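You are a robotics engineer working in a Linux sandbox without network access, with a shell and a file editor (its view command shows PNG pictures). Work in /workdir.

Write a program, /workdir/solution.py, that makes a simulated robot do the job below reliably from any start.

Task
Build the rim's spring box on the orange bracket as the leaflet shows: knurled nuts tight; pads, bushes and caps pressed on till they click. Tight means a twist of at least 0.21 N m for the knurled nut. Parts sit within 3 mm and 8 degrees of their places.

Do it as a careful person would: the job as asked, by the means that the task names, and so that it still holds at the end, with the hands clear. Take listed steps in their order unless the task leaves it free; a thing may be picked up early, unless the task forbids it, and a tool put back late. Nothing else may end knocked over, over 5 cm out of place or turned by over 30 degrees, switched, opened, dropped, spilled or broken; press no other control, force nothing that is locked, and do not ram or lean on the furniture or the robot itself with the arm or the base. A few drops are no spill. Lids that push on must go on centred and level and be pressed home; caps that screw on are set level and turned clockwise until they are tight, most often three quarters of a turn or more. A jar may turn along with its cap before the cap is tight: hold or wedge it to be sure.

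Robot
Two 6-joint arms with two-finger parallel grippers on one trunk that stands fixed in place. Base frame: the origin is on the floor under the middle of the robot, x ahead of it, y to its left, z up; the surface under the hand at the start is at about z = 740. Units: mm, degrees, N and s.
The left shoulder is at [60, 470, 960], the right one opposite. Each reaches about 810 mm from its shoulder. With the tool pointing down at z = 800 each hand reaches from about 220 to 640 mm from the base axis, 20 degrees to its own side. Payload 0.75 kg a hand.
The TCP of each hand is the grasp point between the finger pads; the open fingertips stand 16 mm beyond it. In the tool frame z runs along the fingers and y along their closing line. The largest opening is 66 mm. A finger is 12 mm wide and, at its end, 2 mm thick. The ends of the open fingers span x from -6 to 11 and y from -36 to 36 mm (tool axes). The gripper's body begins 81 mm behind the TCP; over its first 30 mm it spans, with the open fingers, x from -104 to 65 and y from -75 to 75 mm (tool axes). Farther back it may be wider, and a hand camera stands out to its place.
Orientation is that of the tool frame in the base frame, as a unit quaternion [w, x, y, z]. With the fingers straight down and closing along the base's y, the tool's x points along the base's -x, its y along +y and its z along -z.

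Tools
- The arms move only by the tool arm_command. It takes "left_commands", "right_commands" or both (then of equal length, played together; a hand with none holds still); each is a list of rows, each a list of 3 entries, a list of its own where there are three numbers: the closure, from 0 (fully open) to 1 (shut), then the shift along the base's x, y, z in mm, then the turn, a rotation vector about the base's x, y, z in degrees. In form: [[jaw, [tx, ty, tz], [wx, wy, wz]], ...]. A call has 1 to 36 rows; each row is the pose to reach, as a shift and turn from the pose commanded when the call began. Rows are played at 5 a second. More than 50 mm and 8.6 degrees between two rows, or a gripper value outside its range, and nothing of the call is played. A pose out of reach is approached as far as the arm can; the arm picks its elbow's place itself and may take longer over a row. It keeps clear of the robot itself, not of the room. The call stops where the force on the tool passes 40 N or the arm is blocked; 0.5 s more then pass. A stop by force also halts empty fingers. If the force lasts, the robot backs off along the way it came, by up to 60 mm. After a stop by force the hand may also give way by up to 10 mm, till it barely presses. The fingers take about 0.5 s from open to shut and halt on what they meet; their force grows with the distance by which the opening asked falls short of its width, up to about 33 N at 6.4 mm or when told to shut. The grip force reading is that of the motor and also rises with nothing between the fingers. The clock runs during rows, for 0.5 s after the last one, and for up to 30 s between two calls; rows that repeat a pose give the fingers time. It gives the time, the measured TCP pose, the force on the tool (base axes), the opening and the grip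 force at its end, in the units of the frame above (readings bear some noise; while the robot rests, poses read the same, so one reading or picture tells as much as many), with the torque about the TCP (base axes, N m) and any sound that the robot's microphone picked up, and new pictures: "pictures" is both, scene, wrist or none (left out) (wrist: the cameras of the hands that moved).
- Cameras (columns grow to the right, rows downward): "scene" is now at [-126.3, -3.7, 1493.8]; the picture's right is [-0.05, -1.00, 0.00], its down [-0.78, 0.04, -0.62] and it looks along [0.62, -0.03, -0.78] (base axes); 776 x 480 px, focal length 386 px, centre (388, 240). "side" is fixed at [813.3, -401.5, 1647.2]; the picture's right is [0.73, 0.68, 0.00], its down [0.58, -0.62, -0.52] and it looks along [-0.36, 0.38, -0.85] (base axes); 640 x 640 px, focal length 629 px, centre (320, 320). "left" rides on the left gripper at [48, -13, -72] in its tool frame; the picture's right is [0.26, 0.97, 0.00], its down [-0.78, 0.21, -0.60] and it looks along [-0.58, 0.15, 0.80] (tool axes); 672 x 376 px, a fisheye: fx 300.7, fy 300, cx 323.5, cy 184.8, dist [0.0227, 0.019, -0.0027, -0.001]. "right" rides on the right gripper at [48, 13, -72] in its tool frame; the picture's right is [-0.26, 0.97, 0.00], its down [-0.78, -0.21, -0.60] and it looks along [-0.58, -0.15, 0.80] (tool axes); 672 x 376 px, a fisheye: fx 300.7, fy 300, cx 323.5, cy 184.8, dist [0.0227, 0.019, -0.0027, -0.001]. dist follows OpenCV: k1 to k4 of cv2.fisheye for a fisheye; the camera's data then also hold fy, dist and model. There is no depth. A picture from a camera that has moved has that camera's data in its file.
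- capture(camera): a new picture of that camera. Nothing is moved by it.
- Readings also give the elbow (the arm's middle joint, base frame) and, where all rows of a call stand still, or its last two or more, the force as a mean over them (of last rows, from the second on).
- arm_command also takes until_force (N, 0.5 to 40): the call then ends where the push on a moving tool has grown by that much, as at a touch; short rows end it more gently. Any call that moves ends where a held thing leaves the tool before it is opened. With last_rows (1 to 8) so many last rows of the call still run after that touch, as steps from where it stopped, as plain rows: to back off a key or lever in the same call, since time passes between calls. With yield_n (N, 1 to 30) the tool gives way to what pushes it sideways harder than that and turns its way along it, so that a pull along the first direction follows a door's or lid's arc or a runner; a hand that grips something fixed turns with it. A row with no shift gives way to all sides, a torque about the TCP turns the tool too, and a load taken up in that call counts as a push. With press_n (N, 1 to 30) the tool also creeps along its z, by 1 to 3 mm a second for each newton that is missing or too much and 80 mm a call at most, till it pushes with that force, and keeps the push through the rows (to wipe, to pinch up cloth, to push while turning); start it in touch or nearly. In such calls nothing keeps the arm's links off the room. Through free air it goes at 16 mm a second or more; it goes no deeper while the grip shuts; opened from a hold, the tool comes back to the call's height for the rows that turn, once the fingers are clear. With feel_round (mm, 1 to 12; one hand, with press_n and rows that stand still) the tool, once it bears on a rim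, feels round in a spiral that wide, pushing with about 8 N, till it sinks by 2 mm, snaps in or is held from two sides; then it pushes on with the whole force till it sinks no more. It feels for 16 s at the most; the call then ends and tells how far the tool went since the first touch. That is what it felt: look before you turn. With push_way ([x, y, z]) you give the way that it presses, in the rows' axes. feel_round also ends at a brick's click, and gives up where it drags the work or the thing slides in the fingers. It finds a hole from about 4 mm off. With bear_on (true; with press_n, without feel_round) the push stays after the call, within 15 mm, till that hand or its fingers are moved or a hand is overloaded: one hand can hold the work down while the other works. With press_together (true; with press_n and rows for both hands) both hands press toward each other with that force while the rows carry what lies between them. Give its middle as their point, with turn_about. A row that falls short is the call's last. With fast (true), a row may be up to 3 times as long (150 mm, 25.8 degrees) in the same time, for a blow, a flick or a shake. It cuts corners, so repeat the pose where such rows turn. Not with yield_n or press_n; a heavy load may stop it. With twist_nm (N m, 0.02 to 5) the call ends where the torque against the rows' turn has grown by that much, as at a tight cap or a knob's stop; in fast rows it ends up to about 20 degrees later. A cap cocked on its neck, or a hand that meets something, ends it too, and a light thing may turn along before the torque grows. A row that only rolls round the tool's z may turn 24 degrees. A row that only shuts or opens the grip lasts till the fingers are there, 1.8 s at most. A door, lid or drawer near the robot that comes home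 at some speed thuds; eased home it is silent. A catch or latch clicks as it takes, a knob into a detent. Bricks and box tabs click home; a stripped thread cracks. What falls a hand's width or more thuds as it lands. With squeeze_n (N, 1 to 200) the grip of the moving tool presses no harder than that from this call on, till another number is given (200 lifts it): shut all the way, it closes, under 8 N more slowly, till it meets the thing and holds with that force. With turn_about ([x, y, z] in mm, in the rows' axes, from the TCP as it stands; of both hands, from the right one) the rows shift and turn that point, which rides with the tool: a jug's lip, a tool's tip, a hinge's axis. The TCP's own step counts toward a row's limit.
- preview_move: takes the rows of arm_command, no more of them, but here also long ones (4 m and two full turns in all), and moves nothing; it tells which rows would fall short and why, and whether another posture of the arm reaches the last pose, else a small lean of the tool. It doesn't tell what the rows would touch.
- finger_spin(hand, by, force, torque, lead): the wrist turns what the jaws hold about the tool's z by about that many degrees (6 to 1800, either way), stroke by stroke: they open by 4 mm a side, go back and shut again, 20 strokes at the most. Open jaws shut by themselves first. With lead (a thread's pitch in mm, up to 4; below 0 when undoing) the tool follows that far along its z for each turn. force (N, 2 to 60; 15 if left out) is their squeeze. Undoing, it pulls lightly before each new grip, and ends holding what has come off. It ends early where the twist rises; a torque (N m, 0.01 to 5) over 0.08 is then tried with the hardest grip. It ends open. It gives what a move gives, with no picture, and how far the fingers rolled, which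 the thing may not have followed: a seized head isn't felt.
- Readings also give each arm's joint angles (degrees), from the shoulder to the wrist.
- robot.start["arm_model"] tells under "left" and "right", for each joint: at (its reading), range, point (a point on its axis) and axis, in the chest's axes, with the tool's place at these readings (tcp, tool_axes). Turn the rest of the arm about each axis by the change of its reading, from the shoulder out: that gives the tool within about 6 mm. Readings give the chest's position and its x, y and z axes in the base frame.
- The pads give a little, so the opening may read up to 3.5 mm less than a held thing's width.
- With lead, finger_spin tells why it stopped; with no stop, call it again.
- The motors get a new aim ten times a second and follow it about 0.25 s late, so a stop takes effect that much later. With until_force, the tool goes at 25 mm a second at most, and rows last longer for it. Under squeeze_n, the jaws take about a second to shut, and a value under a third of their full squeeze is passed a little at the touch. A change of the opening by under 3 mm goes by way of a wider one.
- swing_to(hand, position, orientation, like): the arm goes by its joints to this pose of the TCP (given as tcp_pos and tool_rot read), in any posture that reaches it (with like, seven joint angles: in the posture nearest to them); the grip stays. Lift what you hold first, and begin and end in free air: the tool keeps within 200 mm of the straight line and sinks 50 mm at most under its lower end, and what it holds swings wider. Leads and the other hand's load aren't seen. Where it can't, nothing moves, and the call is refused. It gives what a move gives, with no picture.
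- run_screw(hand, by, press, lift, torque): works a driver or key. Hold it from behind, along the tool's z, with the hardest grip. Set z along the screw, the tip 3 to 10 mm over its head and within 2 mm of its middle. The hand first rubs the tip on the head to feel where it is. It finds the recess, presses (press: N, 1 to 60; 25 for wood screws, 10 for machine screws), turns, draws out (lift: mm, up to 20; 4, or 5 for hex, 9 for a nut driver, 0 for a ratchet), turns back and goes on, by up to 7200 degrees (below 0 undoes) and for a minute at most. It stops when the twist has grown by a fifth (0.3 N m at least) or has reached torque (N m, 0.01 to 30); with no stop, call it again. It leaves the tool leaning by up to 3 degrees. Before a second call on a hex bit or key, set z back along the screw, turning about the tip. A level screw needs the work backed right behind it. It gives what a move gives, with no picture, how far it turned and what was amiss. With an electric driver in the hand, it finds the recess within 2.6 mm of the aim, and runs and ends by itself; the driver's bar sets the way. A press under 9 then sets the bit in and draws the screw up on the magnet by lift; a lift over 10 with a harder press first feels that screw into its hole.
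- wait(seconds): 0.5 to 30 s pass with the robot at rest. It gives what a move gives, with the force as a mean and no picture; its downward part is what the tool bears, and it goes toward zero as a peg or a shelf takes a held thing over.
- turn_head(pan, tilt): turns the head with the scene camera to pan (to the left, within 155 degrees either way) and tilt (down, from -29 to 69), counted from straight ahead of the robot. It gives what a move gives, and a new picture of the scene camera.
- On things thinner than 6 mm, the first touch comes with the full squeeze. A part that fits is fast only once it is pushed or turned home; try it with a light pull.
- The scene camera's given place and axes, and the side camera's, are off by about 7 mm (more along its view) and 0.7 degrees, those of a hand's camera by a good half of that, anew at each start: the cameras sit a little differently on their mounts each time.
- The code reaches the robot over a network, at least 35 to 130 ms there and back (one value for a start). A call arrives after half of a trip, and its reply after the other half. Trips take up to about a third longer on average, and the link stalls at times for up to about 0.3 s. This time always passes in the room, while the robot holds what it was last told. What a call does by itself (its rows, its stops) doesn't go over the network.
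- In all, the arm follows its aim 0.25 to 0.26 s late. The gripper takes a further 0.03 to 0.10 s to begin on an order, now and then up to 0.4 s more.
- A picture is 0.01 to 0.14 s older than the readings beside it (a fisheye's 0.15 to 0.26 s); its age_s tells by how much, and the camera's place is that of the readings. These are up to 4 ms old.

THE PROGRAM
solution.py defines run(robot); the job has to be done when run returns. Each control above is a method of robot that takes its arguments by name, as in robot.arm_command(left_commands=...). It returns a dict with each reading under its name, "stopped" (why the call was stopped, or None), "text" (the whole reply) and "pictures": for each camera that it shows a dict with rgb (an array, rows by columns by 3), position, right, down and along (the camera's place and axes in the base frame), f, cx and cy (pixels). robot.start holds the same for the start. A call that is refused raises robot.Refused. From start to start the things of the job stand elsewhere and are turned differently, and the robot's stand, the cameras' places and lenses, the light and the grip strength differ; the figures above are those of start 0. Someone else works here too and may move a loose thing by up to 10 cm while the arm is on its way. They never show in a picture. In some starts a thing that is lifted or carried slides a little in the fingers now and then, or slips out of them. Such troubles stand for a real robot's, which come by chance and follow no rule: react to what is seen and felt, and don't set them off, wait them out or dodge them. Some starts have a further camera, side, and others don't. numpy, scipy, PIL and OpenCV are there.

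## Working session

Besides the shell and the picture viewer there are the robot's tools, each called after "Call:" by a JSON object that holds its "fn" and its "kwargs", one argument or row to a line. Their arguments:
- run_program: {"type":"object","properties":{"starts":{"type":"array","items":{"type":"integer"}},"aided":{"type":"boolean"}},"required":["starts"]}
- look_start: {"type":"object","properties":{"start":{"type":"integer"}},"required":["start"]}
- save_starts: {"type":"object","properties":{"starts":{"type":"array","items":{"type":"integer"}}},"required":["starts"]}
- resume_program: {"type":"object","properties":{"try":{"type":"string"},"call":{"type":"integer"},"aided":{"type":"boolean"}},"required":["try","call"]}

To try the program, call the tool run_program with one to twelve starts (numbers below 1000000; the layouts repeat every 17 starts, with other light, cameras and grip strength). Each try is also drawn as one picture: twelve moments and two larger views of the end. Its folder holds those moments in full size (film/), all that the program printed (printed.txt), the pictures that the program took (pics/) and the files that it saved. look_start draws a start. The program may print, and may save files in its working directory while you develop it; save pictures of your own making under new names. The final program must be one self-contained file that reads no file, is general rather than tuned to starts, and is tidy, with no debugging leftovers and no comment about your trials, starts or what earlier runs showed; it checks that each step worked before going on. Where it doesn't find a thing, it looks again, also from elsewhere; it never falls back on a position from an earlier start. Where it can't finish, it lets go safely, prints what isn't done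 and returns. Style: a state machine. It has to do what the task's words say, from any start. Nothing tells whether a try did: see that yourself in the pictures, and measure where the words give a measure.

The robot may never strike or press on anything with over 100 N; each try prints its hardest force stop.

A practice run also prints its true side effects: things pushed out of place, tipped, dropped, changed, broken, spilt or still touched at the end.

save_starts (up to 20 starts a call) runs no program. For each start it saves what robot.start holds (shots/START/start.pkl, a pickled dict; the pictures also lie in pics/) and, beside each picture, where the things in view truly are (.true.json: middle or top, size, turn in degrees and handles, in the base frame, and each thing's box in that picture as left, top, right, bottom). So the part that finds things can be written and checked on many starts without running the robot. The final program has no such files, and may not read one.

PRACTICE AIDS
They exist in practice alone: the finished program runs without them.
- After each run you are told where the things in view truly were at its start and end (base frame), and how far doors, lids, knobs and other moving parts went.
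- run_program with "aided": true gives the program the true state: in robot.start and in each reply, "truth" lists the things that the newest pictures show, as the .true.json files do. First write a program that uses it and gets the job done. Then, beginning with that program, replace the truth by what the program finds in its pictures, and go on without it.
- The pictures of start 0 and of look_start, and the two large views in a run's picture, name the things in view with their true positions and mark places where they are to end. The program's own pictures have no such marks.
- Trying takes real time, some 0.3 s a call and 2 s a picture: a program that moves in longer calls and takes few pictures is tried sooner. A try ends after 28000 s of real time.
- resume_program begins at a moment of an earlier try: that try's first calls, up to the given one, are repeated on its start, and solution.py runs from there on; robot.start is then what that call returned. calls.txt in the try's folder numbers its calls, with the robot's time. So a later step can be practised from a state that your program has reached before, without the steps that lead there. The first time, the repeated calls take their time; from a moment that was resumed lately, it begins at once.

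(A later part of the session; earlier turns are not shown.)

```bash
        hand.travel(bearing.read(part.pose @ hold @ frame(-42 * UP)))
        self.locate(hand, part, hold, True)
        hand.move(bearing.read(part.pose @ hold @ frame(-24 * UP)), pace=6)
        self.locate(hand, part, hold, False)
        by_touch = part.strayed and part.name == 'washer'
        goal = bearing.read(shifted(part.pose @ hold, 4 * by_touch * UP))
        hand.move(goal, pace=6, learn=0.7)
        hand.settle(goal, 1.2, 1.4)
        if by_touch:
            hand.dip(8, TIP)
        hand.jaws(0, rows=5, squeeze_n=30)
        log('gap', hand.gap, hand.reading('gripper_force'))  #dev
        if not max(width - 4, 2) < hand.gap < width + (3 if part.kind.is_round else 10):
            raise Missing(f'the {part.name} was missed')
        lying, part.site, part.strayed, hand.load = part.pose, hand.side, False, part

        def take_over():
            off = carry(inv(bearing.local(hand.pose)) @ lying @ hold, TIP) - TIP
            part.pose = frame(off * [1, 0, 1]) @ squared(inv(hold))
            log('  off', off)  #dev

        take_over()
        if site != part.name:
            picture = hand.photograph()
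            if part.name != 'pin' and world.sight(hand, site, picture) is not None:
                take_over()
            self.weigh_up(hand, picture, 0.5)

    def tow(self, hand):
        """Slide the held rocker toward the shoulder, which cannot lift it at a long reach."""
        bearing, sag = hand.bearings['rocker'], hand.sag
        offset = bearing.place @ inv(self.world.places['rocker'])
        for place in tow_path(self.world):
            bearing.place = offset @ place
            tools = [bearing.read(hold) for hold, _ in FIN_HOLDS]
            want = next((T for T in tools if stretch(hand.side, T) < EASY_STRETCH), tools[-1])
            hand.move(want, pace=8, learn=0.3)
            hand.sag = np.clip(hand.sag, sag - 0.8, sag + 0.8)
            log('tow', place[:2, 3], offset_of(want, hand.pose), hand.sag - sag, hand.reading('force'))  #dev
        hand.load.pose = inv(FIN_HOLDS[0][0])
        for _ in range(2):
            hand.move(shifted(want, 40 * UP), pace=8)
        self.weigh_up(hand, hand.photograph(), 4.0)

    def weigh_up(self, hand, picture, slip):
        """Measure how the part sits in the fingers; slip is how far it may have slid in them."""
        part = hand.load
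        if not hand.holding:
            raise Trouble(f'the {part.name} has left the fingers')
        pivot = inv(part.pose) @ frame(TIP - [0, 0, 4])
        long = part.name in ('rocker', 'pin')
        swing = 2 * slip if part.name == 'rocker' else 0
        slack = (1 + slip, 0.2 + swing / 5, slip, 0.3 + swing, slip * (0.6 if part.name == 'pin' else 1), 0.3 + 0.5 * long)
        search = (3 + slip, 0, 1.5 + slip, swing, 2 * slip * long, 0)
        down = unit(hand.pose[2, :3] * [-1, 0, -1])
        slides = range(6, 31 if part.name in ('spring', 'rocker') else 7, 6)
        trials = [(0, (0,) * 6), (0, search)] + [(slid, search) for slid in slides if slip >= 2]
        best, pose = 0.35, part.pose
        for slid, doubt in trials:
            guess = hand.mount @ shifted(part.pose, slid * down)
            found, fit = find_part(picture, part.kind.solids, pivot, guess, hand.fingers_in_view(), doubt, slack)
            if fit.share > best + 0.1 * bool(slid):
                best, pose = fit.share + 0.08, inv(hand.mount) @ found
            if best > 0.8:
                break
        log('  in hand', part.name, untwist(pose @ inv(part.pose)), round(best - 0.08, 2))  #dev
        part.pose = pose

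    # Bringing a part to its seat

    def tool_for(self, hand, seat, rise=0.0):
        """The tool's reading that has the held part so far along its axis from a seat."""
        return self.world.bearing(hand, 'bracket').read(seat @ frame(rise * UP) @ inv(hand.load.pose))

    def off_seat(self, hand, seat):
        """Where the held part is in its seat's frame, by the readings."""
        return inv(seat) @ self.world.bearing(hand, 'bracket').local(hand.pose) @ hand.load.pose

    def axis(self, hand, seat):
        return self.world.bearing(hand, 'bracket').place[:3, :3] @ seat[:3, 2]

    def view(self, hand, doubt=3.0, slip=0.3):
        hidden = hand.load.name == 'rocker'
        self.weigh_up(hand, hand.photograph() if hidden else self.look(hand, 'bracket', doubt)[0], slip)

    def look_round_load(self, hand, seat, rise):
        """Find the bracket from both sides, for a load that hides it from straight above."""
        bearing, seen = self.world.bearing(hand, 'bracket'), []
        for go, aside in ((hand.travel, (75, 45, 0)), (hand.move, (-80, 5, 0))):
            go(self.tool_for(hand, frame(aside) @ seat, rise + 25))
            self.weigh_up(hand, self.look(hand, 'bracket', 8 if bearing.known else 30)[0], 2.0)
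            seen.append((bearing.place, frame(R=bearing.skew)))
            log('bearing', bearing.place[:3, 3], heading(bearing.place), rotvec(bearing.skew))  #dev
        bearing.place, skew = (between(first, second, 0.5) for first, second in zip(*seen))
        bearing.skew = skew[:3, :3]
        hand.move(self.tool_for(hand, seat, rise + 25))

    def carry_to(self, hand, seat, rise):
        """Bring the held part near the start of its way to the seat; gives the seat, turned to suit the hand."""
        world, part = self.world, hand.load
        seat, cost = best_approach(world, hand, 'bracket', part, seat, inv(part.pose), rise)
        log('place', rotvec((seat @ inv(part.pose))[:3, :3] @ pointing(0).T), round(cost, 0))  #dev
        known = world.bearing(hand, 'bracket').known
        if part.name == 'rocker':
            self.look_round_load(hand, seat, rise)
        else:
            hand.travel(shifted(self.tool_for(hand, seat, rise + 12 * np.sign(rise)), (15 if known else 30) * UP))
            self.view(hand, 8 if known else 30, 2.0)
        return seat

    def line_up(self, hand, seat, rise, nose):
        """Set the held part's nose just before the entry, on the line along which it will be fed."""
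        for gap, within in ((10, 2.0), (7, 0.6), (7, 0.7), (7, 0.9)):
            point = carry(hand.load.pose, nose * UP)
            way = hand.arc(point) if seat[2, 2] > 0.9 else self.axis(hand, seat) * np.sign(rise)
            hand.settle(shifted(self.tool_for(hand, seat, rise), gap * way), within, 0.45 * gap, point, way)
            self.view(hand)
            point = carry(hand.load.pose, nose * UP)
            miss = carry(hand.pose, point) - carry(self.tool_for(hand, seat, rise), point)
            log('line up', round(length(np.cross(miss, way)), 1), round(miss @ way, 1), rotvec(self.off_seat(hand, seat)[:3, :3]))  #dev
            if length(np.cross(miss, way)) < 0.8:
                break

    def feed(self, hand, seat, rise):
        """Move the held part along its axis to so far from the seat; gives where it got to."""
        hand.move(self.tool_for(hand, seat, rise), pace=5, learn=0)
        off = self.off_seat(hand, seat)
        log('feed', round(rise, 1), off[:3, 3], rotvec(off[:3, :3]), hand.reading('force'))  #dev
        return off[2, 3]

    def push(self, hand, seat, rise, amount):
        force = hand.push(-np.sign(rise) * self.axis(hand, seat), amount, hand.load.pose[:3, 3])
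        off = self.off_seat(hand, seat)  #dev
        log('push', amount, round(force, 1), off[:3, 3], rotvec(off[:3, :3]), hand.reading('force'))  #dev
        return force

    def engage(self, hand, seat, rise, nose):
        """Get the held part past the entry of its seat."""
        out = np.sign(rise)

        def entered():
            return (rise - self.off_seat(hand, seat)[2, 3]) * out > 2.5 or self.link.clicked

        for _ in range(4):
            self.line_up(hand, seat, rise, nose)
            if seat[2, 2] > 0.9:
                hand.dip(self.off_seat(hand, seat)[2, 3] - rise + 4, hand.load.pose[:3, 3])
                log('dip', self.off_seat(hand, seat)[:3, 3], hand.reading('force'))  #dev
            else:
                self.feed(hand, seat, rise - 4.5 * out)
            if not entered():
                self.push(hand, seat, rise, 5)
            if not entered():
                log('MISSED at', self.off_seat(hand, seat)[:3, 3])  #dev
                hand.feel_round(-out * self.axis(hand, seat), 6)
                log('felt', self.off_seat(hand, seat)[:3, 3])  #dev
                self.view(hand, 8, 1.0)
            if entered():
                return
            hand.relax()
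            self.feed(hand, seat, rise + 14 * out)
        raise Trouble(f'the {hand.load.name} does not go on')

    def slide(self, hand, seat, end):
        """Lead the engaged part on to so far from the seat, or till it sticks."""
        at = self.off_seat(hand, seat)[2, 3]
        way = np.sign(end - at)
        for stop in np.linspace(at, end, int(abs(end - at) / 22) + 2)[1:]:
            if (stop - self.feed(hand, seat, stop)) * way > 7:
                break

    def withdraw(self, hand, seat, rise):
        """Lead the held part back out of its seat, if it is in there."""
        off = self.off_seat(hand, seat)[:3, 3]
        if length(off[:2]) < 8 and (off[2] - rise) * np.sign(rise) < 5:
            self.slide(hand, seat, rise + 14 * np.sign(rise))

    # Letting go

    def let_go(self, hand, pose, site='bracket'):
        part = hand.load
        hand.relax()
        hand.jaws(part.kind.width + 9, squeeze_n=200)
        part.site, part.pose, hand.load = site, pose, None

    def lay_down(self, hand, berths, hold=None):
        """Put the held part on the table, in the handiest of some poses there."""
        part = hand.load
        hold = inv(part.pose) if hold is None else hold
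        berth, _ = min((best_approach(self.world, hand, 'table', part, berth, hold) for berth in berths),
                       key=lambda option: option[1])
        tool = self.world.bearing(hand, 'table').read(berth @ hold)
        hand.travel(shifted(tool, 30 * UP))
        hand.settle(shifted(tool, 12 * UP), 5, 3)
        hand.dip(hand.pose[2, 3] - tool[2, 3] + 5, TIP)
        log('laid', offset_of(hand.pose, tool), hand.reading('force'))  #dev
        self.let_go(hand, berth, 'table')
        part.strayed = True
        hand.move(hand.pose @ frame(-40 * UP), pace=8)

    def come_clear(self, hand):
        """Open an empty hand a little and lift it off whatever it is at."""
        if not hand.parked:
            hand.jaws(min(hand.gap + 14, FULL_OPENING), squeeze_n=200)
            hand.rise()
E
cat > src/h_steps.py <<'E'
from g_job import *  #dev

# ----------------------------------------------------------------------------
# The leaflet's steps
# ----------------------------------------------------------------------------

# Where the bracket is worked on (x, y, heading): within the left hand's upright reach, then within both hands'.
LEFT_SPOT = (297.0, 42.0, 0.0)
WORK_SPOT = (314.0, -10.0, 0.0)
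PIN_SEAT = frame((HINGE[0], -64.5, 31.3), TO_LEFT)
# The twist to be read at a tight nut: what is asked for, with room for the wrist's own friction.
TIGHT_NM = 0.35


class Step:
    """A part that is let down over a stud.

    seat is its place on the bracket, and leeway by how much it may seem to stand off it. rise is
    how far along its axis it stands from entry as it enters, with the point nose mm from its origin.
    Where the part hides the bracket, the open hand first has a look from the rehearsal pose.
    """

    spot, nose, rehearsal, leeway = WORK_SPOT, 0.0, None, 3.0

    def __init__(self, name, side, seat, rise=None):
        self.name, self.side, self.seat, self.entry = name, side, seat, seat
        self.rise = STUD_TOP - seat[2, 3] if rise is None else rise
        self.span = (-3, self.rise)

    def prepare(self, job, hand, part):
        """What has to be done before the part is taken."""
        job.other(hand).park()
        if self.rehearsal is not None:
            job.rehearse(hand, self.rehearsal)

    def lift(self, job, hand):
        hand.move(shifted(hand.pose, 30 * UP), pace=6)

    def fix(self, job, hand, seat):
        """Bring the part, which has entered, to its seat, and let go of it."""
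        job.slide(hand, seat, -2)
        job.let_go(hand, seat)

    def secure(self, job, hand, part):
        """What is left to do once the part has been let go."""

    def needs_taking(self, job, off):
        """Whether a part that stands so far off its seat has to be taken in the fingers again."""
        return off > self.leeway


class RockerStep(Step):
    def lift(self, job, hand):
        job.tow(hand)


class SnapStep(Step):
    """A part that is pressed on till it clicks."""

    def __init__(self, name, side, seat, rise, spot=WORK_SPOT):
        super().__init__(name, side, seat, rise)
        self.spot = spot

    def fix(self, job, hand, seat):
        if not job.link.clicked:
            job.slide(hand, seat, -2)
        for _ in range(9):
            if job.link.clicked or job.push(hand, seat, self.rise, 5) > 30:
                break
        if not job.link.clicked:
            raise Trouble(f'the {self.name} does not click')
        job.let_go(hand, seat)

    def needs_taking(self, job, off):
        return not job.link.clicked


class SpringStep(Step):
    def fix(self, job, hand, seat):
        """Lower the spring into its cup; where it stands on the cup's rim, feel round for the way in."""
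        rim = 5.5
        for _ in range(3):
            job.slide(hand, seat, rim + 5)
            hand.dip(job.off_seat(hand, seat)[2, 3] + 1, hand.load.pose[:3, 3])
            job.view(hand, 4, 1.0)
            log('NEST dip', job.off_seat(hand, seat)[:3, 3], hand.reading('force'))  #dev
            if job.off_seat(hand, seat)[2, 3] > rim / 4:
                hand.feel_round(-job.axis(hand, seat), 5)
                job.view(hand, 6, 1.0)
                log('NEST felt', job.off_seat(hand, seat)[:3, 3], hand.reading('force'))  #dev
            if job.off_seat(hand, seat)[2, 3] < rim / 2:
                return job.let_go(hand, seat)
            hand.relax()
        raise Trouble('the spring does not sink into its cup')


class LooseStep(Step):
    """A part that is let go just short of its seat, and is got home without being taken again."""

    def fix(self, job, hand, seat):
        job.slide(hand, seat, 4)
        job.let_go(hand, seat)

    def needs_taking(self, job, off):
        return False

    def over_stud(self, job, hand, height, roll, point=TIP):
        """The upright tool's pose with a point of it on the stud's axis, rolled from facing outward."""
        bearing = job.world.bearing(hand, 'bracket')
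        roll += outward(hand.side, carry(bearing.place, self.seat[:3, 3])) - heading(bearing.place)
        return bearing.read(tool_at((*self.seat[:2, 3], height), pointing(roll), point))


class KeeperStep(LooseStep):
    leeway, pinches = 2.4, 0

    def secure(self, job, hand, part):
        """Pinch the keeper and the spring together, crosswise, so that its spigot drops into the spring."""
        self.pinches += 1
        hand.opening = 42
        for roll in ((-90, 0) if self.pinches % 2 else (45, -45)):
            tool = self.over_stud(job, hand, 65, roll)
            hand.move(shifted(tool, 14 * UP), tool, pace=6)
            hand.settle(tool, 1.5, 1.5)
            hand.jaws(0, rows=5, squeeze_n=30)
            log('pinch gap', hand.gap, job.world.bearing(hand, 'bracket').local(hand.pose)[:3, 3])  #dev
            hand.jaws(42, squeeze_n=200)
        hand.rise(8)


class WasherStep(KeeperStep):
    leeway = 3.0

    def secure(self, job, hand, part):
        """A washer that stands high lies on a keeper that has not dropped in."""
        if part.pose[2, 3] > self.seat[2, 3] + self.leeway:
            super().secure(job, hand, part)


class NutStep(LooseStep):
    leeway = 5.0

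    def fix(self, job, hand, seat):
        job.slide(hand, seat, 9)
        job.let_go(hand, seat @ frame(3 * UP))

    def grip(self, job, hand, angle, inset):
        """Roll the open hand to an angle and shut it on the nut, whose axis is to lie so far in from the tool's."""
        job.look(hand, 'bracket', 8)
        hand.roll(angle)
        bearing, point = job.world.bearing(hand, 'bracket'), TIP_ON_AXIS + (inset, 0, 0)
        level = pointing(heading(bearing.local(hand.pose)) + 180)
        hand.settle(bearing.read(tool_at(self.seat[:3, 3] + 4.5 * UP, level, point)), 1.1, 2.5, point)
        hand.jaws(0, rows=5, squeeze_n=200)
        log('nut gap', hand.gap, carry(bearing.local(hand.pose), point))  #dev
        if hand.gap < 22:
            raise Missing('the nut is not on its stud')

    def run_down(self, job, hand):
        """Turn the nut down its thread, stroke by stroke, till it stops."""
        hand.rise()
        hand.opening = 44
        hand.true_up()
        hand.travel(self.over_stud(job, hand, STUD_TOP + 12, 0, TIP_ON_AXIS))
        for stroke in range(12):
            self.grip(job, hand, -150, 1.2)
            for _ in range(3 * (stroke < 2)):
                if hand.push(-UP, 4) > 5:
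                    break
            stopped = hand.roll(150, 10, twist_nm=0.17)
            if stroke < 2:
                hand.relax()
            hand.jaws(44)
            if stopped:
                return hand.rise(35)
        raise Trouble('the nut does not come to its seat')

    def tighten(self, job, hand):
        """Turn on by small steps till the twist is enough; gives whether it is."""
        hand.roll(-10)
        self.grip(job, hand, -10, 3.5)
        torques = [0.0]
        while len(torques) < (30 if max(torques) > 0.16 else 10) and torques[-1] < TIGHT_NM:
            hand.roll(hand.command[5] + (3.5 if torques[-1] < 0.22 else 2.0))
            torques.append(-hand.pose[:3, 2] @ hand.reading('torque'))
        log('TORQUE', np.round(torques, 2).tolist())  #dev
        hand.jaws(44)
        return np.mean(torques[-2:]) > 0.85 * TIGHT_NM

    def secure(self, job, hand, part):
        for _ in range(4):
            self.run_down(job, hand)
            if self.tighten(job, hand):
                return
        raise Trouble('the nut does not get tight')


def push_pin(job, pin):
    """Push the pin's head against its lug with the right hand's fingertips, which stay there."""
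    hand, home = job.hands['right'], PIN_SEAT[1, 3]
    bearing = job.world.bearing(hand, 'bracket')

    def behind(y):
        return tool_at((HINGE[0], y, HINGE[2] - 1.5), pointing(90, 25), TIP_CORNER)

    def tips():
        return carry(bearing.local(hand.pose), TIP_CORNER)

    if hand.gap > 5 or length(tips() - pin.pose[:3, 3]) > 12:
        job.rehearse(hand, shifted(behind(pin.pose[1, 3] - 15), 15 * UP))
        hand.opening = 2
        hand.move(bearing.read(behind(pin.pose[1, 3] - 12)), pace=6)
        hand.settle(bearing.read(behind(pin.pose[1, 3] - 12)), 1.5, 2.0, TIP_CORNER)
    stalls = 0
    while stalls < 2 and home - tips()[1] > 1.0:
        before = tips()[1]
        if home - before > 4:
            hand.move(bearing.read(behind(min(before + 18, home))), pace=4, learn=0)
        else:
            hand.push(bearing.place[:3, 1], 2.5, TIP_CORNER)
        pin.pose = shifted(PIN_SEAT, (0, min(max(tips()[1], pin.pose[1, 3]) - home, 0), 0))
        job.look(hand, 'bracket', 8)
        stalls += tips()[1] - before < min(0.4 * (home - before), 6)
        log('push pin', tips(), hand.reading('force'), truth('pin'))  #dev
    if home - tips()[1] > 3 or length((tips() - HINGE)[::2]) > 8:
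        raise Trouble('the pin does not go home')
    pin.pose = PIN_SEAT


def leave_pin(hand):
    hand.relax()
    hand.move(hand.pose @ frame((4, 0, -20)), pace=6)
    hand.jaws(FULL_OPENING)


class PinStep(LooseStep):
    """The pin goes in by its shank as far as the fingers can follow, and is pushed the rest of the way."""

    nose, rehearsal, leeway = 135.5, tool_at((-50, -135, 45), pointing(90, 10)), 3.5

    def __init__(self):
        super().__init__('pin', 'right', PIN_SEAT, -52)
        self.entry, self.span = frame((HINGE[0], -137.5, HINGE[2]), TO_LEFT), (-90, 3)

    def fix(self, job, hand, seat):
        job.slide(hand, seat, 0)
        job.view(hand, 4, 2)
        job.let_go(hand, seat @ frame(job.off_seat(hand, seat)[2, 3] * UP))
        hand.rise(25)

    def secure(self, job, hand, part):
        push_pin(job, part)
        leave_pin(hand)


class PinCapStep(SnapStep):
    """The right hand passes the cap over by way of the table, and backs the pin while the left one presses."""

    rehearsal, leeway = tool_at((-50, 90, 45), pointing(-90, 28)), 4.0

    def __init__(self):
        super().__init__('pin cap', 'left', frame((HINGE[0], 59.0, 31.0), TO_LEFT), 12)

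    def prepare(self, job, hand, part):
        world, right = job.world, job.other(hand)
        if part.site == 'rack' and not part.strayed:
            hand.park()
            job.get_bearing(right, 'rack', part.pose[:3, 3])
            hold, part.pose, _ = choose_hold(world, right, part, CAP_END_HOLDS)
            job.pick(right, part, hold)
            right.rise(20)
            job.lay_down(right, [world.seen_from('table', 'bracket') @ frame((135, -10, 9), rot(z=30) @ TO_LEFT)])
        push_pin(job, world.part('pin'))
        job.rehearse(hand, self.rehearsal)

    def fix(self, job, hand, seat):
        backing = job.other(hand)
        way = job.world.bearing(backing, 'bracket').place[:3, 1]
        for _ in range(12):
            force = 0 if job.link.clicked else job.push(hand, seat, self.rise, 3)
            if job.link.clicked or min(force, backing.push(way, 3, TIP_CORNER)) > 25:
                break
        if not job.link.clicked:
            raise Trouble('the pin cap does not click')
        backing.relax()
        job.let_go(hand, seat)

    def secure(self, job, hand, part):
        job.look(job.other(hand), 'bracket', 8)
        push_pin(job, job.world.part('pin'))
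        leave_pin(job.other(hand))


def leaflet():
    def on(places, height):
        return [frame((x, y, height)) for x, y in places]

    return ([SnapStep('bush', 'left', seat, 4, LEFT_SPOT) for seat in on(CORNER_HOLES, 0)]
            + [SnapStep('pad', 'left', seat, 8, LEFT_SPOT) for seat in on(PEGS, 4)]
            + [RockerStep('rocker', 'left', frame(ROCKER_SEAT * UP)), PinStep(), PinCapStep()]
            + [Step('cup', 'left', seat) for seat in on(STUDS, 24.5)]
            + [SpringStep('spring', 'right', seat) for seat in on(STUDS, 28.5)]
            + [KeeperStep('keeper', 'right', seat) for seat in on(STUDS, 68.5)]
            + [WasherStep('washer', 'right', seat) for seat in on(STUDS, 81.5)]
            + [NutStep('nut', 'right', seat) for seat in on(STUDS, 83.5)]
            + [SnapStep('thread cap', 'right', seat, 12) for seat in on(STUDS, 96.0)])
E
cat > src/i_machine.py <<'E'
from h_steps import *  #dev
import traceback, time  #dev

# ----------------------------------------------------------------------------
# The state machine
# ----------------------------------------------------------------------------

State = Enum('State', 'START SURVEY NEXT BRING FETCH REGRASP FIT FIX SECURE CHECK RECOVER SEARCH FINISH DONE')
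MOST_SETBACKS = 9


class Attempt:
    """How the present step has gone so far."""

    def __init__(self):
        self.part = None
        self.seat = None            # the entry, turned to suit the hand, once the part has been brought there
        self.last_place = None
        self.maybe_seated = self.on_seat = self.searched = False
        self.setbacks = self.drags = self.checks = 0


class Assembly:
    """Works through the leaflet. Each state is a method that gives the next state."""

    def __init__(self, robot):
        self.job = Job(robot)
        self.world = self.job.world
        self.steps = leaflet()
        self.now = Attempt()
        self.calibrated = False
        self.doubtful = []

    @property
    def step(self):
        return self.steps[0]

    @property
    def hand(self):
        return self.job.hands[self.step.side]

    def run(self, state=State.START):
        trouble = None
        while state is not State.DONE:
            log('====', state.name, self.steps[0].name if self.steps else '')  #dev
            try:
                state = getattr(self, state.name.lower())()
            except (Trouble, ValueError) as error:
                log('TROUBLE', error if isinstance(error, Trouble) else traceback.format_exc())  #dev
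                trouble = error
                self.now.setbacks += 1
                self.now.maybe_seated &= not (state is State.SECURE and isinstance(error, Missing))
                given_up = self.now.setbacks > MOST_SETBACKS or not self.steps
                state = State.DONE if state is State.FINISH else State.FINISH if given_up else State.RECOVER
        if self.doubtful:
            print('Fitted, but not seen to be home:', ', '.join(self.doubtful))
        if self.steps:
            print(f'Not done, since {trouble}:', ', '.join(step.name for step in self.steps))
        log('END cpu', round(time.process_time()))  #dev

    def start(self):
        for hand in self.job.hands.values():
            hand.opening = FULL_OPENING
            hand.park()
        for hand in self.job.hands.values():
            hand.calibrate()
        self.calibrated = True
        return State.SURVEY

    def survey(self):
        self.job.survey()
        return State.NEXT

    def next(self):
        """See that the bracket stands where the step is done, and choose the part."""
        ckpt(self, 19 - len(self.steps))  #dev
        if not self.steps:
            return State.FINISH

        def astray(place):
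            return length(place[:2, 3] - self.step.spot[:2]) > 10 or abs(heading(place)) > 5

        if self.now.drags < 4:
            if any(map(astray, self.job.bracket_places())):
                return State.SURVEY
            if astray(self.world.places['bracket']):
                return State.BRING
        self.now.part = self.now.part or self.world.part(self.step.name)
        return State.FETCH if self.now.part.site else State.SEARCH

    def bring(self):
        self.now.drags += 1
        for hand in self.job.hands.values():
            hand.park()
        self.job.drag(self.step.spot)
        return State.SURVEY

    def fetch(self):
        job, step, now, hand, part = self.job, self.step, self.now, self.hand, self.now.part
        now.seat, now.maybe_seated = None, now.on_seat
        step.prepare(job, hand, part)
        job.get_bearing(hand, part.site, carry(part.pose @ part.kind.holds[0][0], TIP))
        hold, pose, cost = choose_hold(self.world, hand, part, part.kind.holds, step.entry, step.rise)
        log('hold', part.name, 'tool', rotvec((pose @ hold)[:3, :3] @ pointing(0).T), round(cost, 0))  #dev
        if cost > (BEARABLE_COST if part.strayed else 2 * BEARABLE_COST):
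            return State.REGRASP
        part.pose = pose
        job.pick(hand, part, hold)
        if now.on_seat:
            now.seat = frame(step.seat[:3, 3], pose[:3, :3])
            return State.FIX
        step.lift(job, hand)
        return State.FIT

    def regrasp(self):
        """Lay a part that cannot be taken to its seat as it lies in a handier place or attitude."""
        job, step, part = self.job, self.step, self.now.part
        self.now.setbacks += 1
        for hand in job.hands.values():
            job.come_clear(hand)
            hand.park()
        if not part.kind.is_round or self.now.setbacks > MOST_SETBACKS:
            raise Trouble(f'the {part.name} is out of reach')

        def onward(pose):
            return choose_hold(self.world, self.hand, Part(part.name, 'table', pose), part.kind.holds, step.entry, step.rise)[2]

        hand, hold, berth, last_hold = plan_regrasp(self.world, list(job.hands.values()), part, onward)
        part.pose = best_approach(self.world, hand, part.site, part, part.pose, hold)[0]
        job.pick(hand, part, hold)
        hand.rise(30)
        job.lay_down(hand, [berth], last_hold)
        self.now.last_place = berth[:3, 3]
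        return State.SEARCH

    def fit(self):
        job, step, now = self.job, self.step, self.now
        job.link.clicked, now.maybe_seated = False, True
        now.seat = job.carry_to(self.hand, step.entry, step.rise)
        job.engage(self.hand, now.seat, step.rise, step.nose)
        return State.FIX

    def fix(self):
        self.step.fix(self.job, self.hand, self.now.seat)
        self.now.on_seat = True
        return State.SECURE

    def secure(self):
        self.step.secure(self.job, self.hand, self.now.part)
        return State.CHECK

    def check(self):
        """Look whether the part sits on its seat, and go on to the next step if it does."""
        step, now = self.step, self.now
        now.checks += 1
        self.hand.rise()
        off = self.job.inspect(self.hand, now.part, step.seat, (-6, 6))
        if off is None and not now.searched:
            raise Missing(f'the {step.name} is not on its seat')
        if off is None or off * np.sign(step.rise) > step.leeway:
            log('CHECK DOUBTS', step.name, off)  #dev
            if off is not None and now.checks < 4:
                return self.mend(off)
            self.doubtful.append(step.name)
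        now.part.site, now.part.pose, now.part.fitted = 'bracket', step.seat, True
        self.job.link.clicked = False
        self.steps.pop(0)
        self.now = Attempt()
        return State.NEXT

    def mend(self, off):
        """The state in which a part that stands so far off its seat is dealt with."""
        part, self.now.on_seat = self.now.part, True
        part.site, part.pose = 'bracket', self.step.seat @ frame(off * UP)
        return State.FETCH if self.step.needs_taking(self.job, off) else State.SECURE

    def recover(self):
        """After a setback: try again with a part that is still held, else get the hands clear and search."""
        job, step, now, part = self.job, self.step, self.now, self.now.part
        ckpt(self, f'trouble{job.link.calls}')  #dev
        for hand in job.hands.values():
            keep('trouble_' + hand.side, hand.photograph(), []) if not hand.parked else 0  #dev
            hand.relax()
            if hand.load:
                now.last_place = hand.pose[:3, 3] * [1, 1, 0]
                if not hand.holding:
                    part.site = hand.load = None
                elif job.link.clicked and now.seat is not None:
                    return State.FIX
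                else:
                    if now.seat is not None:
                        job.withdraw(hand, now.seat, step.rise)
                    now.on_seat = False
                    if hand is self.hand and (now.setbacks % 2 or not part.kind.is_round):
                        return State.FIT
                    job.lay_down(hand, berths(self.world, part))
                    now.maybe_seated = False
        if part and part.site:
            now.last_place = self.world.on_table(part.site, part.pose, part)
        for hand in job.hands.values():
            job.come_clear(hand)
        return State.SEARCH if part else State.SURVEY if self.calibrated else State.START

    def search(self):
        """Find the step's part again: on its seat, if it has been there, or wherever it has got to."""
        job, step, now, hand, part = self.job, self.step, self.now, self.hand, self.now.part
        was_on_seat, now.on_seat, part.site = now.on_seat, False, None
        if now.maybe_seated:
            hand.opening = FULL_OPENING
            job.other(hand).park()
            hand.travel(job.viewpoint(hand, 'bracket', step.seat[:3, 3], 85))
            now.maybe_seated = now.setbacks < 6
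            off = job.inspect(hand, part, step.seat, step.span)
            if off is not None:
                now.maybe_seated = True
                return self.mend(off)
        if part.name == 'rocker':
            part.site, part.pose = 'rocker', frame()
            return State.SURVEY
        if job.hunt(part, now.last_place):
            return State.NEXT
        if not was_on_seat:
            raise Missing(f'the {part.name} is nowhere to be seen')
        now.searched = now.maybe_seated = True
        job.get_bearing(hand, 'bracket', step.seat[:3, 3])
        return self.mend(0.0)

    def finish(self):
        """Put down what is still held, and bring the hands clear."""
        for hand in self.job.hands.values():
            hand.relax()
            if hand.holding:
                if self.now.seat is not None:
                    self.job.withdraw(hand, self.now.seat, self.step.rise)
                self.job.lay_down(hand, berths(self.world, hand.load))
            hand.load = None
            self.job.come_clear(hand)
            hand.park()
        keep('end', self.world.head_picture(0, 48), [])  #dev
        return State.DONE


def run(robot):
    Assembly(robot).run()
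E
python3 - <<'E'
def sub(path, old, new, count=1):
    s=open(path).read(); assert old in s, (path, old[:60]); open(path,'w').write(s.replace(old,new,count))
p='/workdir/src/d_arm.py'
sub(p,'''    def park(self):
        spot = frame(PARKING[self.side], pointing(0))
        if length(self.pose[:3, 3] - spot[:3, 3]) > 25:
            self.travel(spot)
''','''    def park(self):
        if not self.parked:
            self.travel(frame(PARKING[self.side], pointing(0)))
''')
sub(p,'''    def within_reach(''','''    @property
    def parked(self):
        return length(self.pose[:3, 3] - PARKING[self.side]) < 30

    @property
    def holding(self):
        return self.load is not None and self.gap > max(self.load.kind.width - 4, 2)

    def within_reach(''')
sub(p,'''        """Find how the camera really sits, from the outline of the open fingers."""
        picture = self.photograph()
''','''        """Find how the camera really sits, from the outline of the open fingers against the table."""
        for roll in (0, 40, -80):
            if roll:
                self.roll(self.command[5] + roll)
            if self.find_fingers(self.photograph()):
                return

    def find_fingers(self, picture):
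''')
p='/workdir/src/e_world.py'
sub(p,'''    def around(self, site, without=None):
        """Everything that stands on the table, in one site's frame."""
        back = inv(self.places[site])
        return [solid for name, place in self.places.items()
                for solid in placed(self.solids(name, without), back @ place)] + placed(ROOM, back)
''','''    def part(self, name):
        """The next part of some name that is to be fitted, or else the last one that was."""
        return min((part for part in self.parts if part.name == name), key=lambda part: part.fitted)

    def seen_from(self, site, other):
        return inv(self.places[site]) @ self.places[other]

    def on_table(self, site, pose, part):
        """The middle of a part that has some pose at a site, in the table's frame."""
        return carry(self.seen_from('table', site) @ pose, part.kind.height / 2 * UP)

    def scene(self, views, without=None):
        """All known solids, in a frame in which views gives each site's pose."""
        solids = [solid for site, view in views.items() for solid in placed(self.solids(site, without), view)]
        return solids + placed(ROOM, views['table'] @ inv(self.places['table']))

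    def around(self, site, without=None):
        """All known solids in one site's frame."""
        return self.scene({other: self.seen_from(site, other) for other in self.places}, without)
''')
p='/workdir/src/f_plans.py'
sub(p,'''def free_spots(world, part):
    """Places on the table, well apart, with room round them for a part and the fingers; the roomiest first."""''','''def berths(world, part):
    """Ways for a part to stand or lie on the table, at places well apart that leave room for the fingers."""''')
sub(p,"    return spots[:8]\n","    return [spot @ rest for spot in spots[:8] for rest in part.kind.rests(60) if rest[2, 2] > -0.5]\n")
s=open(p).read()
s=s.replace("    berths = [spot @ rest for spot in free_spots(world, part) for rest in part.kind.rests(60) if rest[2, 2] > -0.5]\n","    poses = berths(world, part)\n")
s=s.replace("for berth in berths]","for berth in poses]").replace("berths[berth]","poses[berth]")
s=s.replace("if self.site else","")
s=s.replace("""if site not in (but, 'table')
""","""if site not in (but, 'table')
""")
open(p,'w').write(s)
E
cat > build.py <<'E'
"""Concatenate src/*.py without the #dev lines -> final.py"""
import glob,re,sys
out=[]
for f in sorted(glob.glob('/workdir/src/[a-z]_*.py')):
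    out.append(''.join(l for l in open(f) if not l.rstrip().endswith('#dev')).strip('\n'))
text=open('/workdir/src/head.txt').read()+'\n\n\n'.join(out)+'\n'
text=re.sub(r'\n{4,}','\n\n\n',text)
open(sys.argv[1] if len(sys.argv)>1 else '/workdir/final.py','w').write(text); print(text.count('\n'),'lines')
E
cat > src/head.txt <<'E'
"""Builds the rim's spring box on the orange bracket, in the leaflet's order.

The head finds the bracket, the rocker, the trays and the rack. The bracket is slid to where both
hands reach it. Each part is then found, taken, lined up and fitted under the eye of the hand's
camera, by fitting the kit's shapes to the edges in the picture, and is checked before the next one.
A part that is moved or slips is searched for and taken again. Assembly is the state machine.
"""
E
python3 build.py && python3 -m pyflakes final.py 2>&1 | head; python3 -c "import final"
```

```text
2332 lines
python3.13: No module named pyflakes
```

```bash
cd /workdir; ls; wc -l src/*.py
```

```text
L
S
build.py
dev
final.py
lay.py
m.png
m1.png
m2.png
mont.py
pics
runs
shots
solution.py
src
src_041
src_043
start0
   240 src/a_geometry.py
   212 src/b_vision.py
   192 src/c_kit.py
   372 src/d_arm.py
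   223 src/e_world.py
   164 src/f_plans.py
   426 src/g_job.py
   306 src/h_steps.py
   244 src/i_machine.py
  2379 total
```

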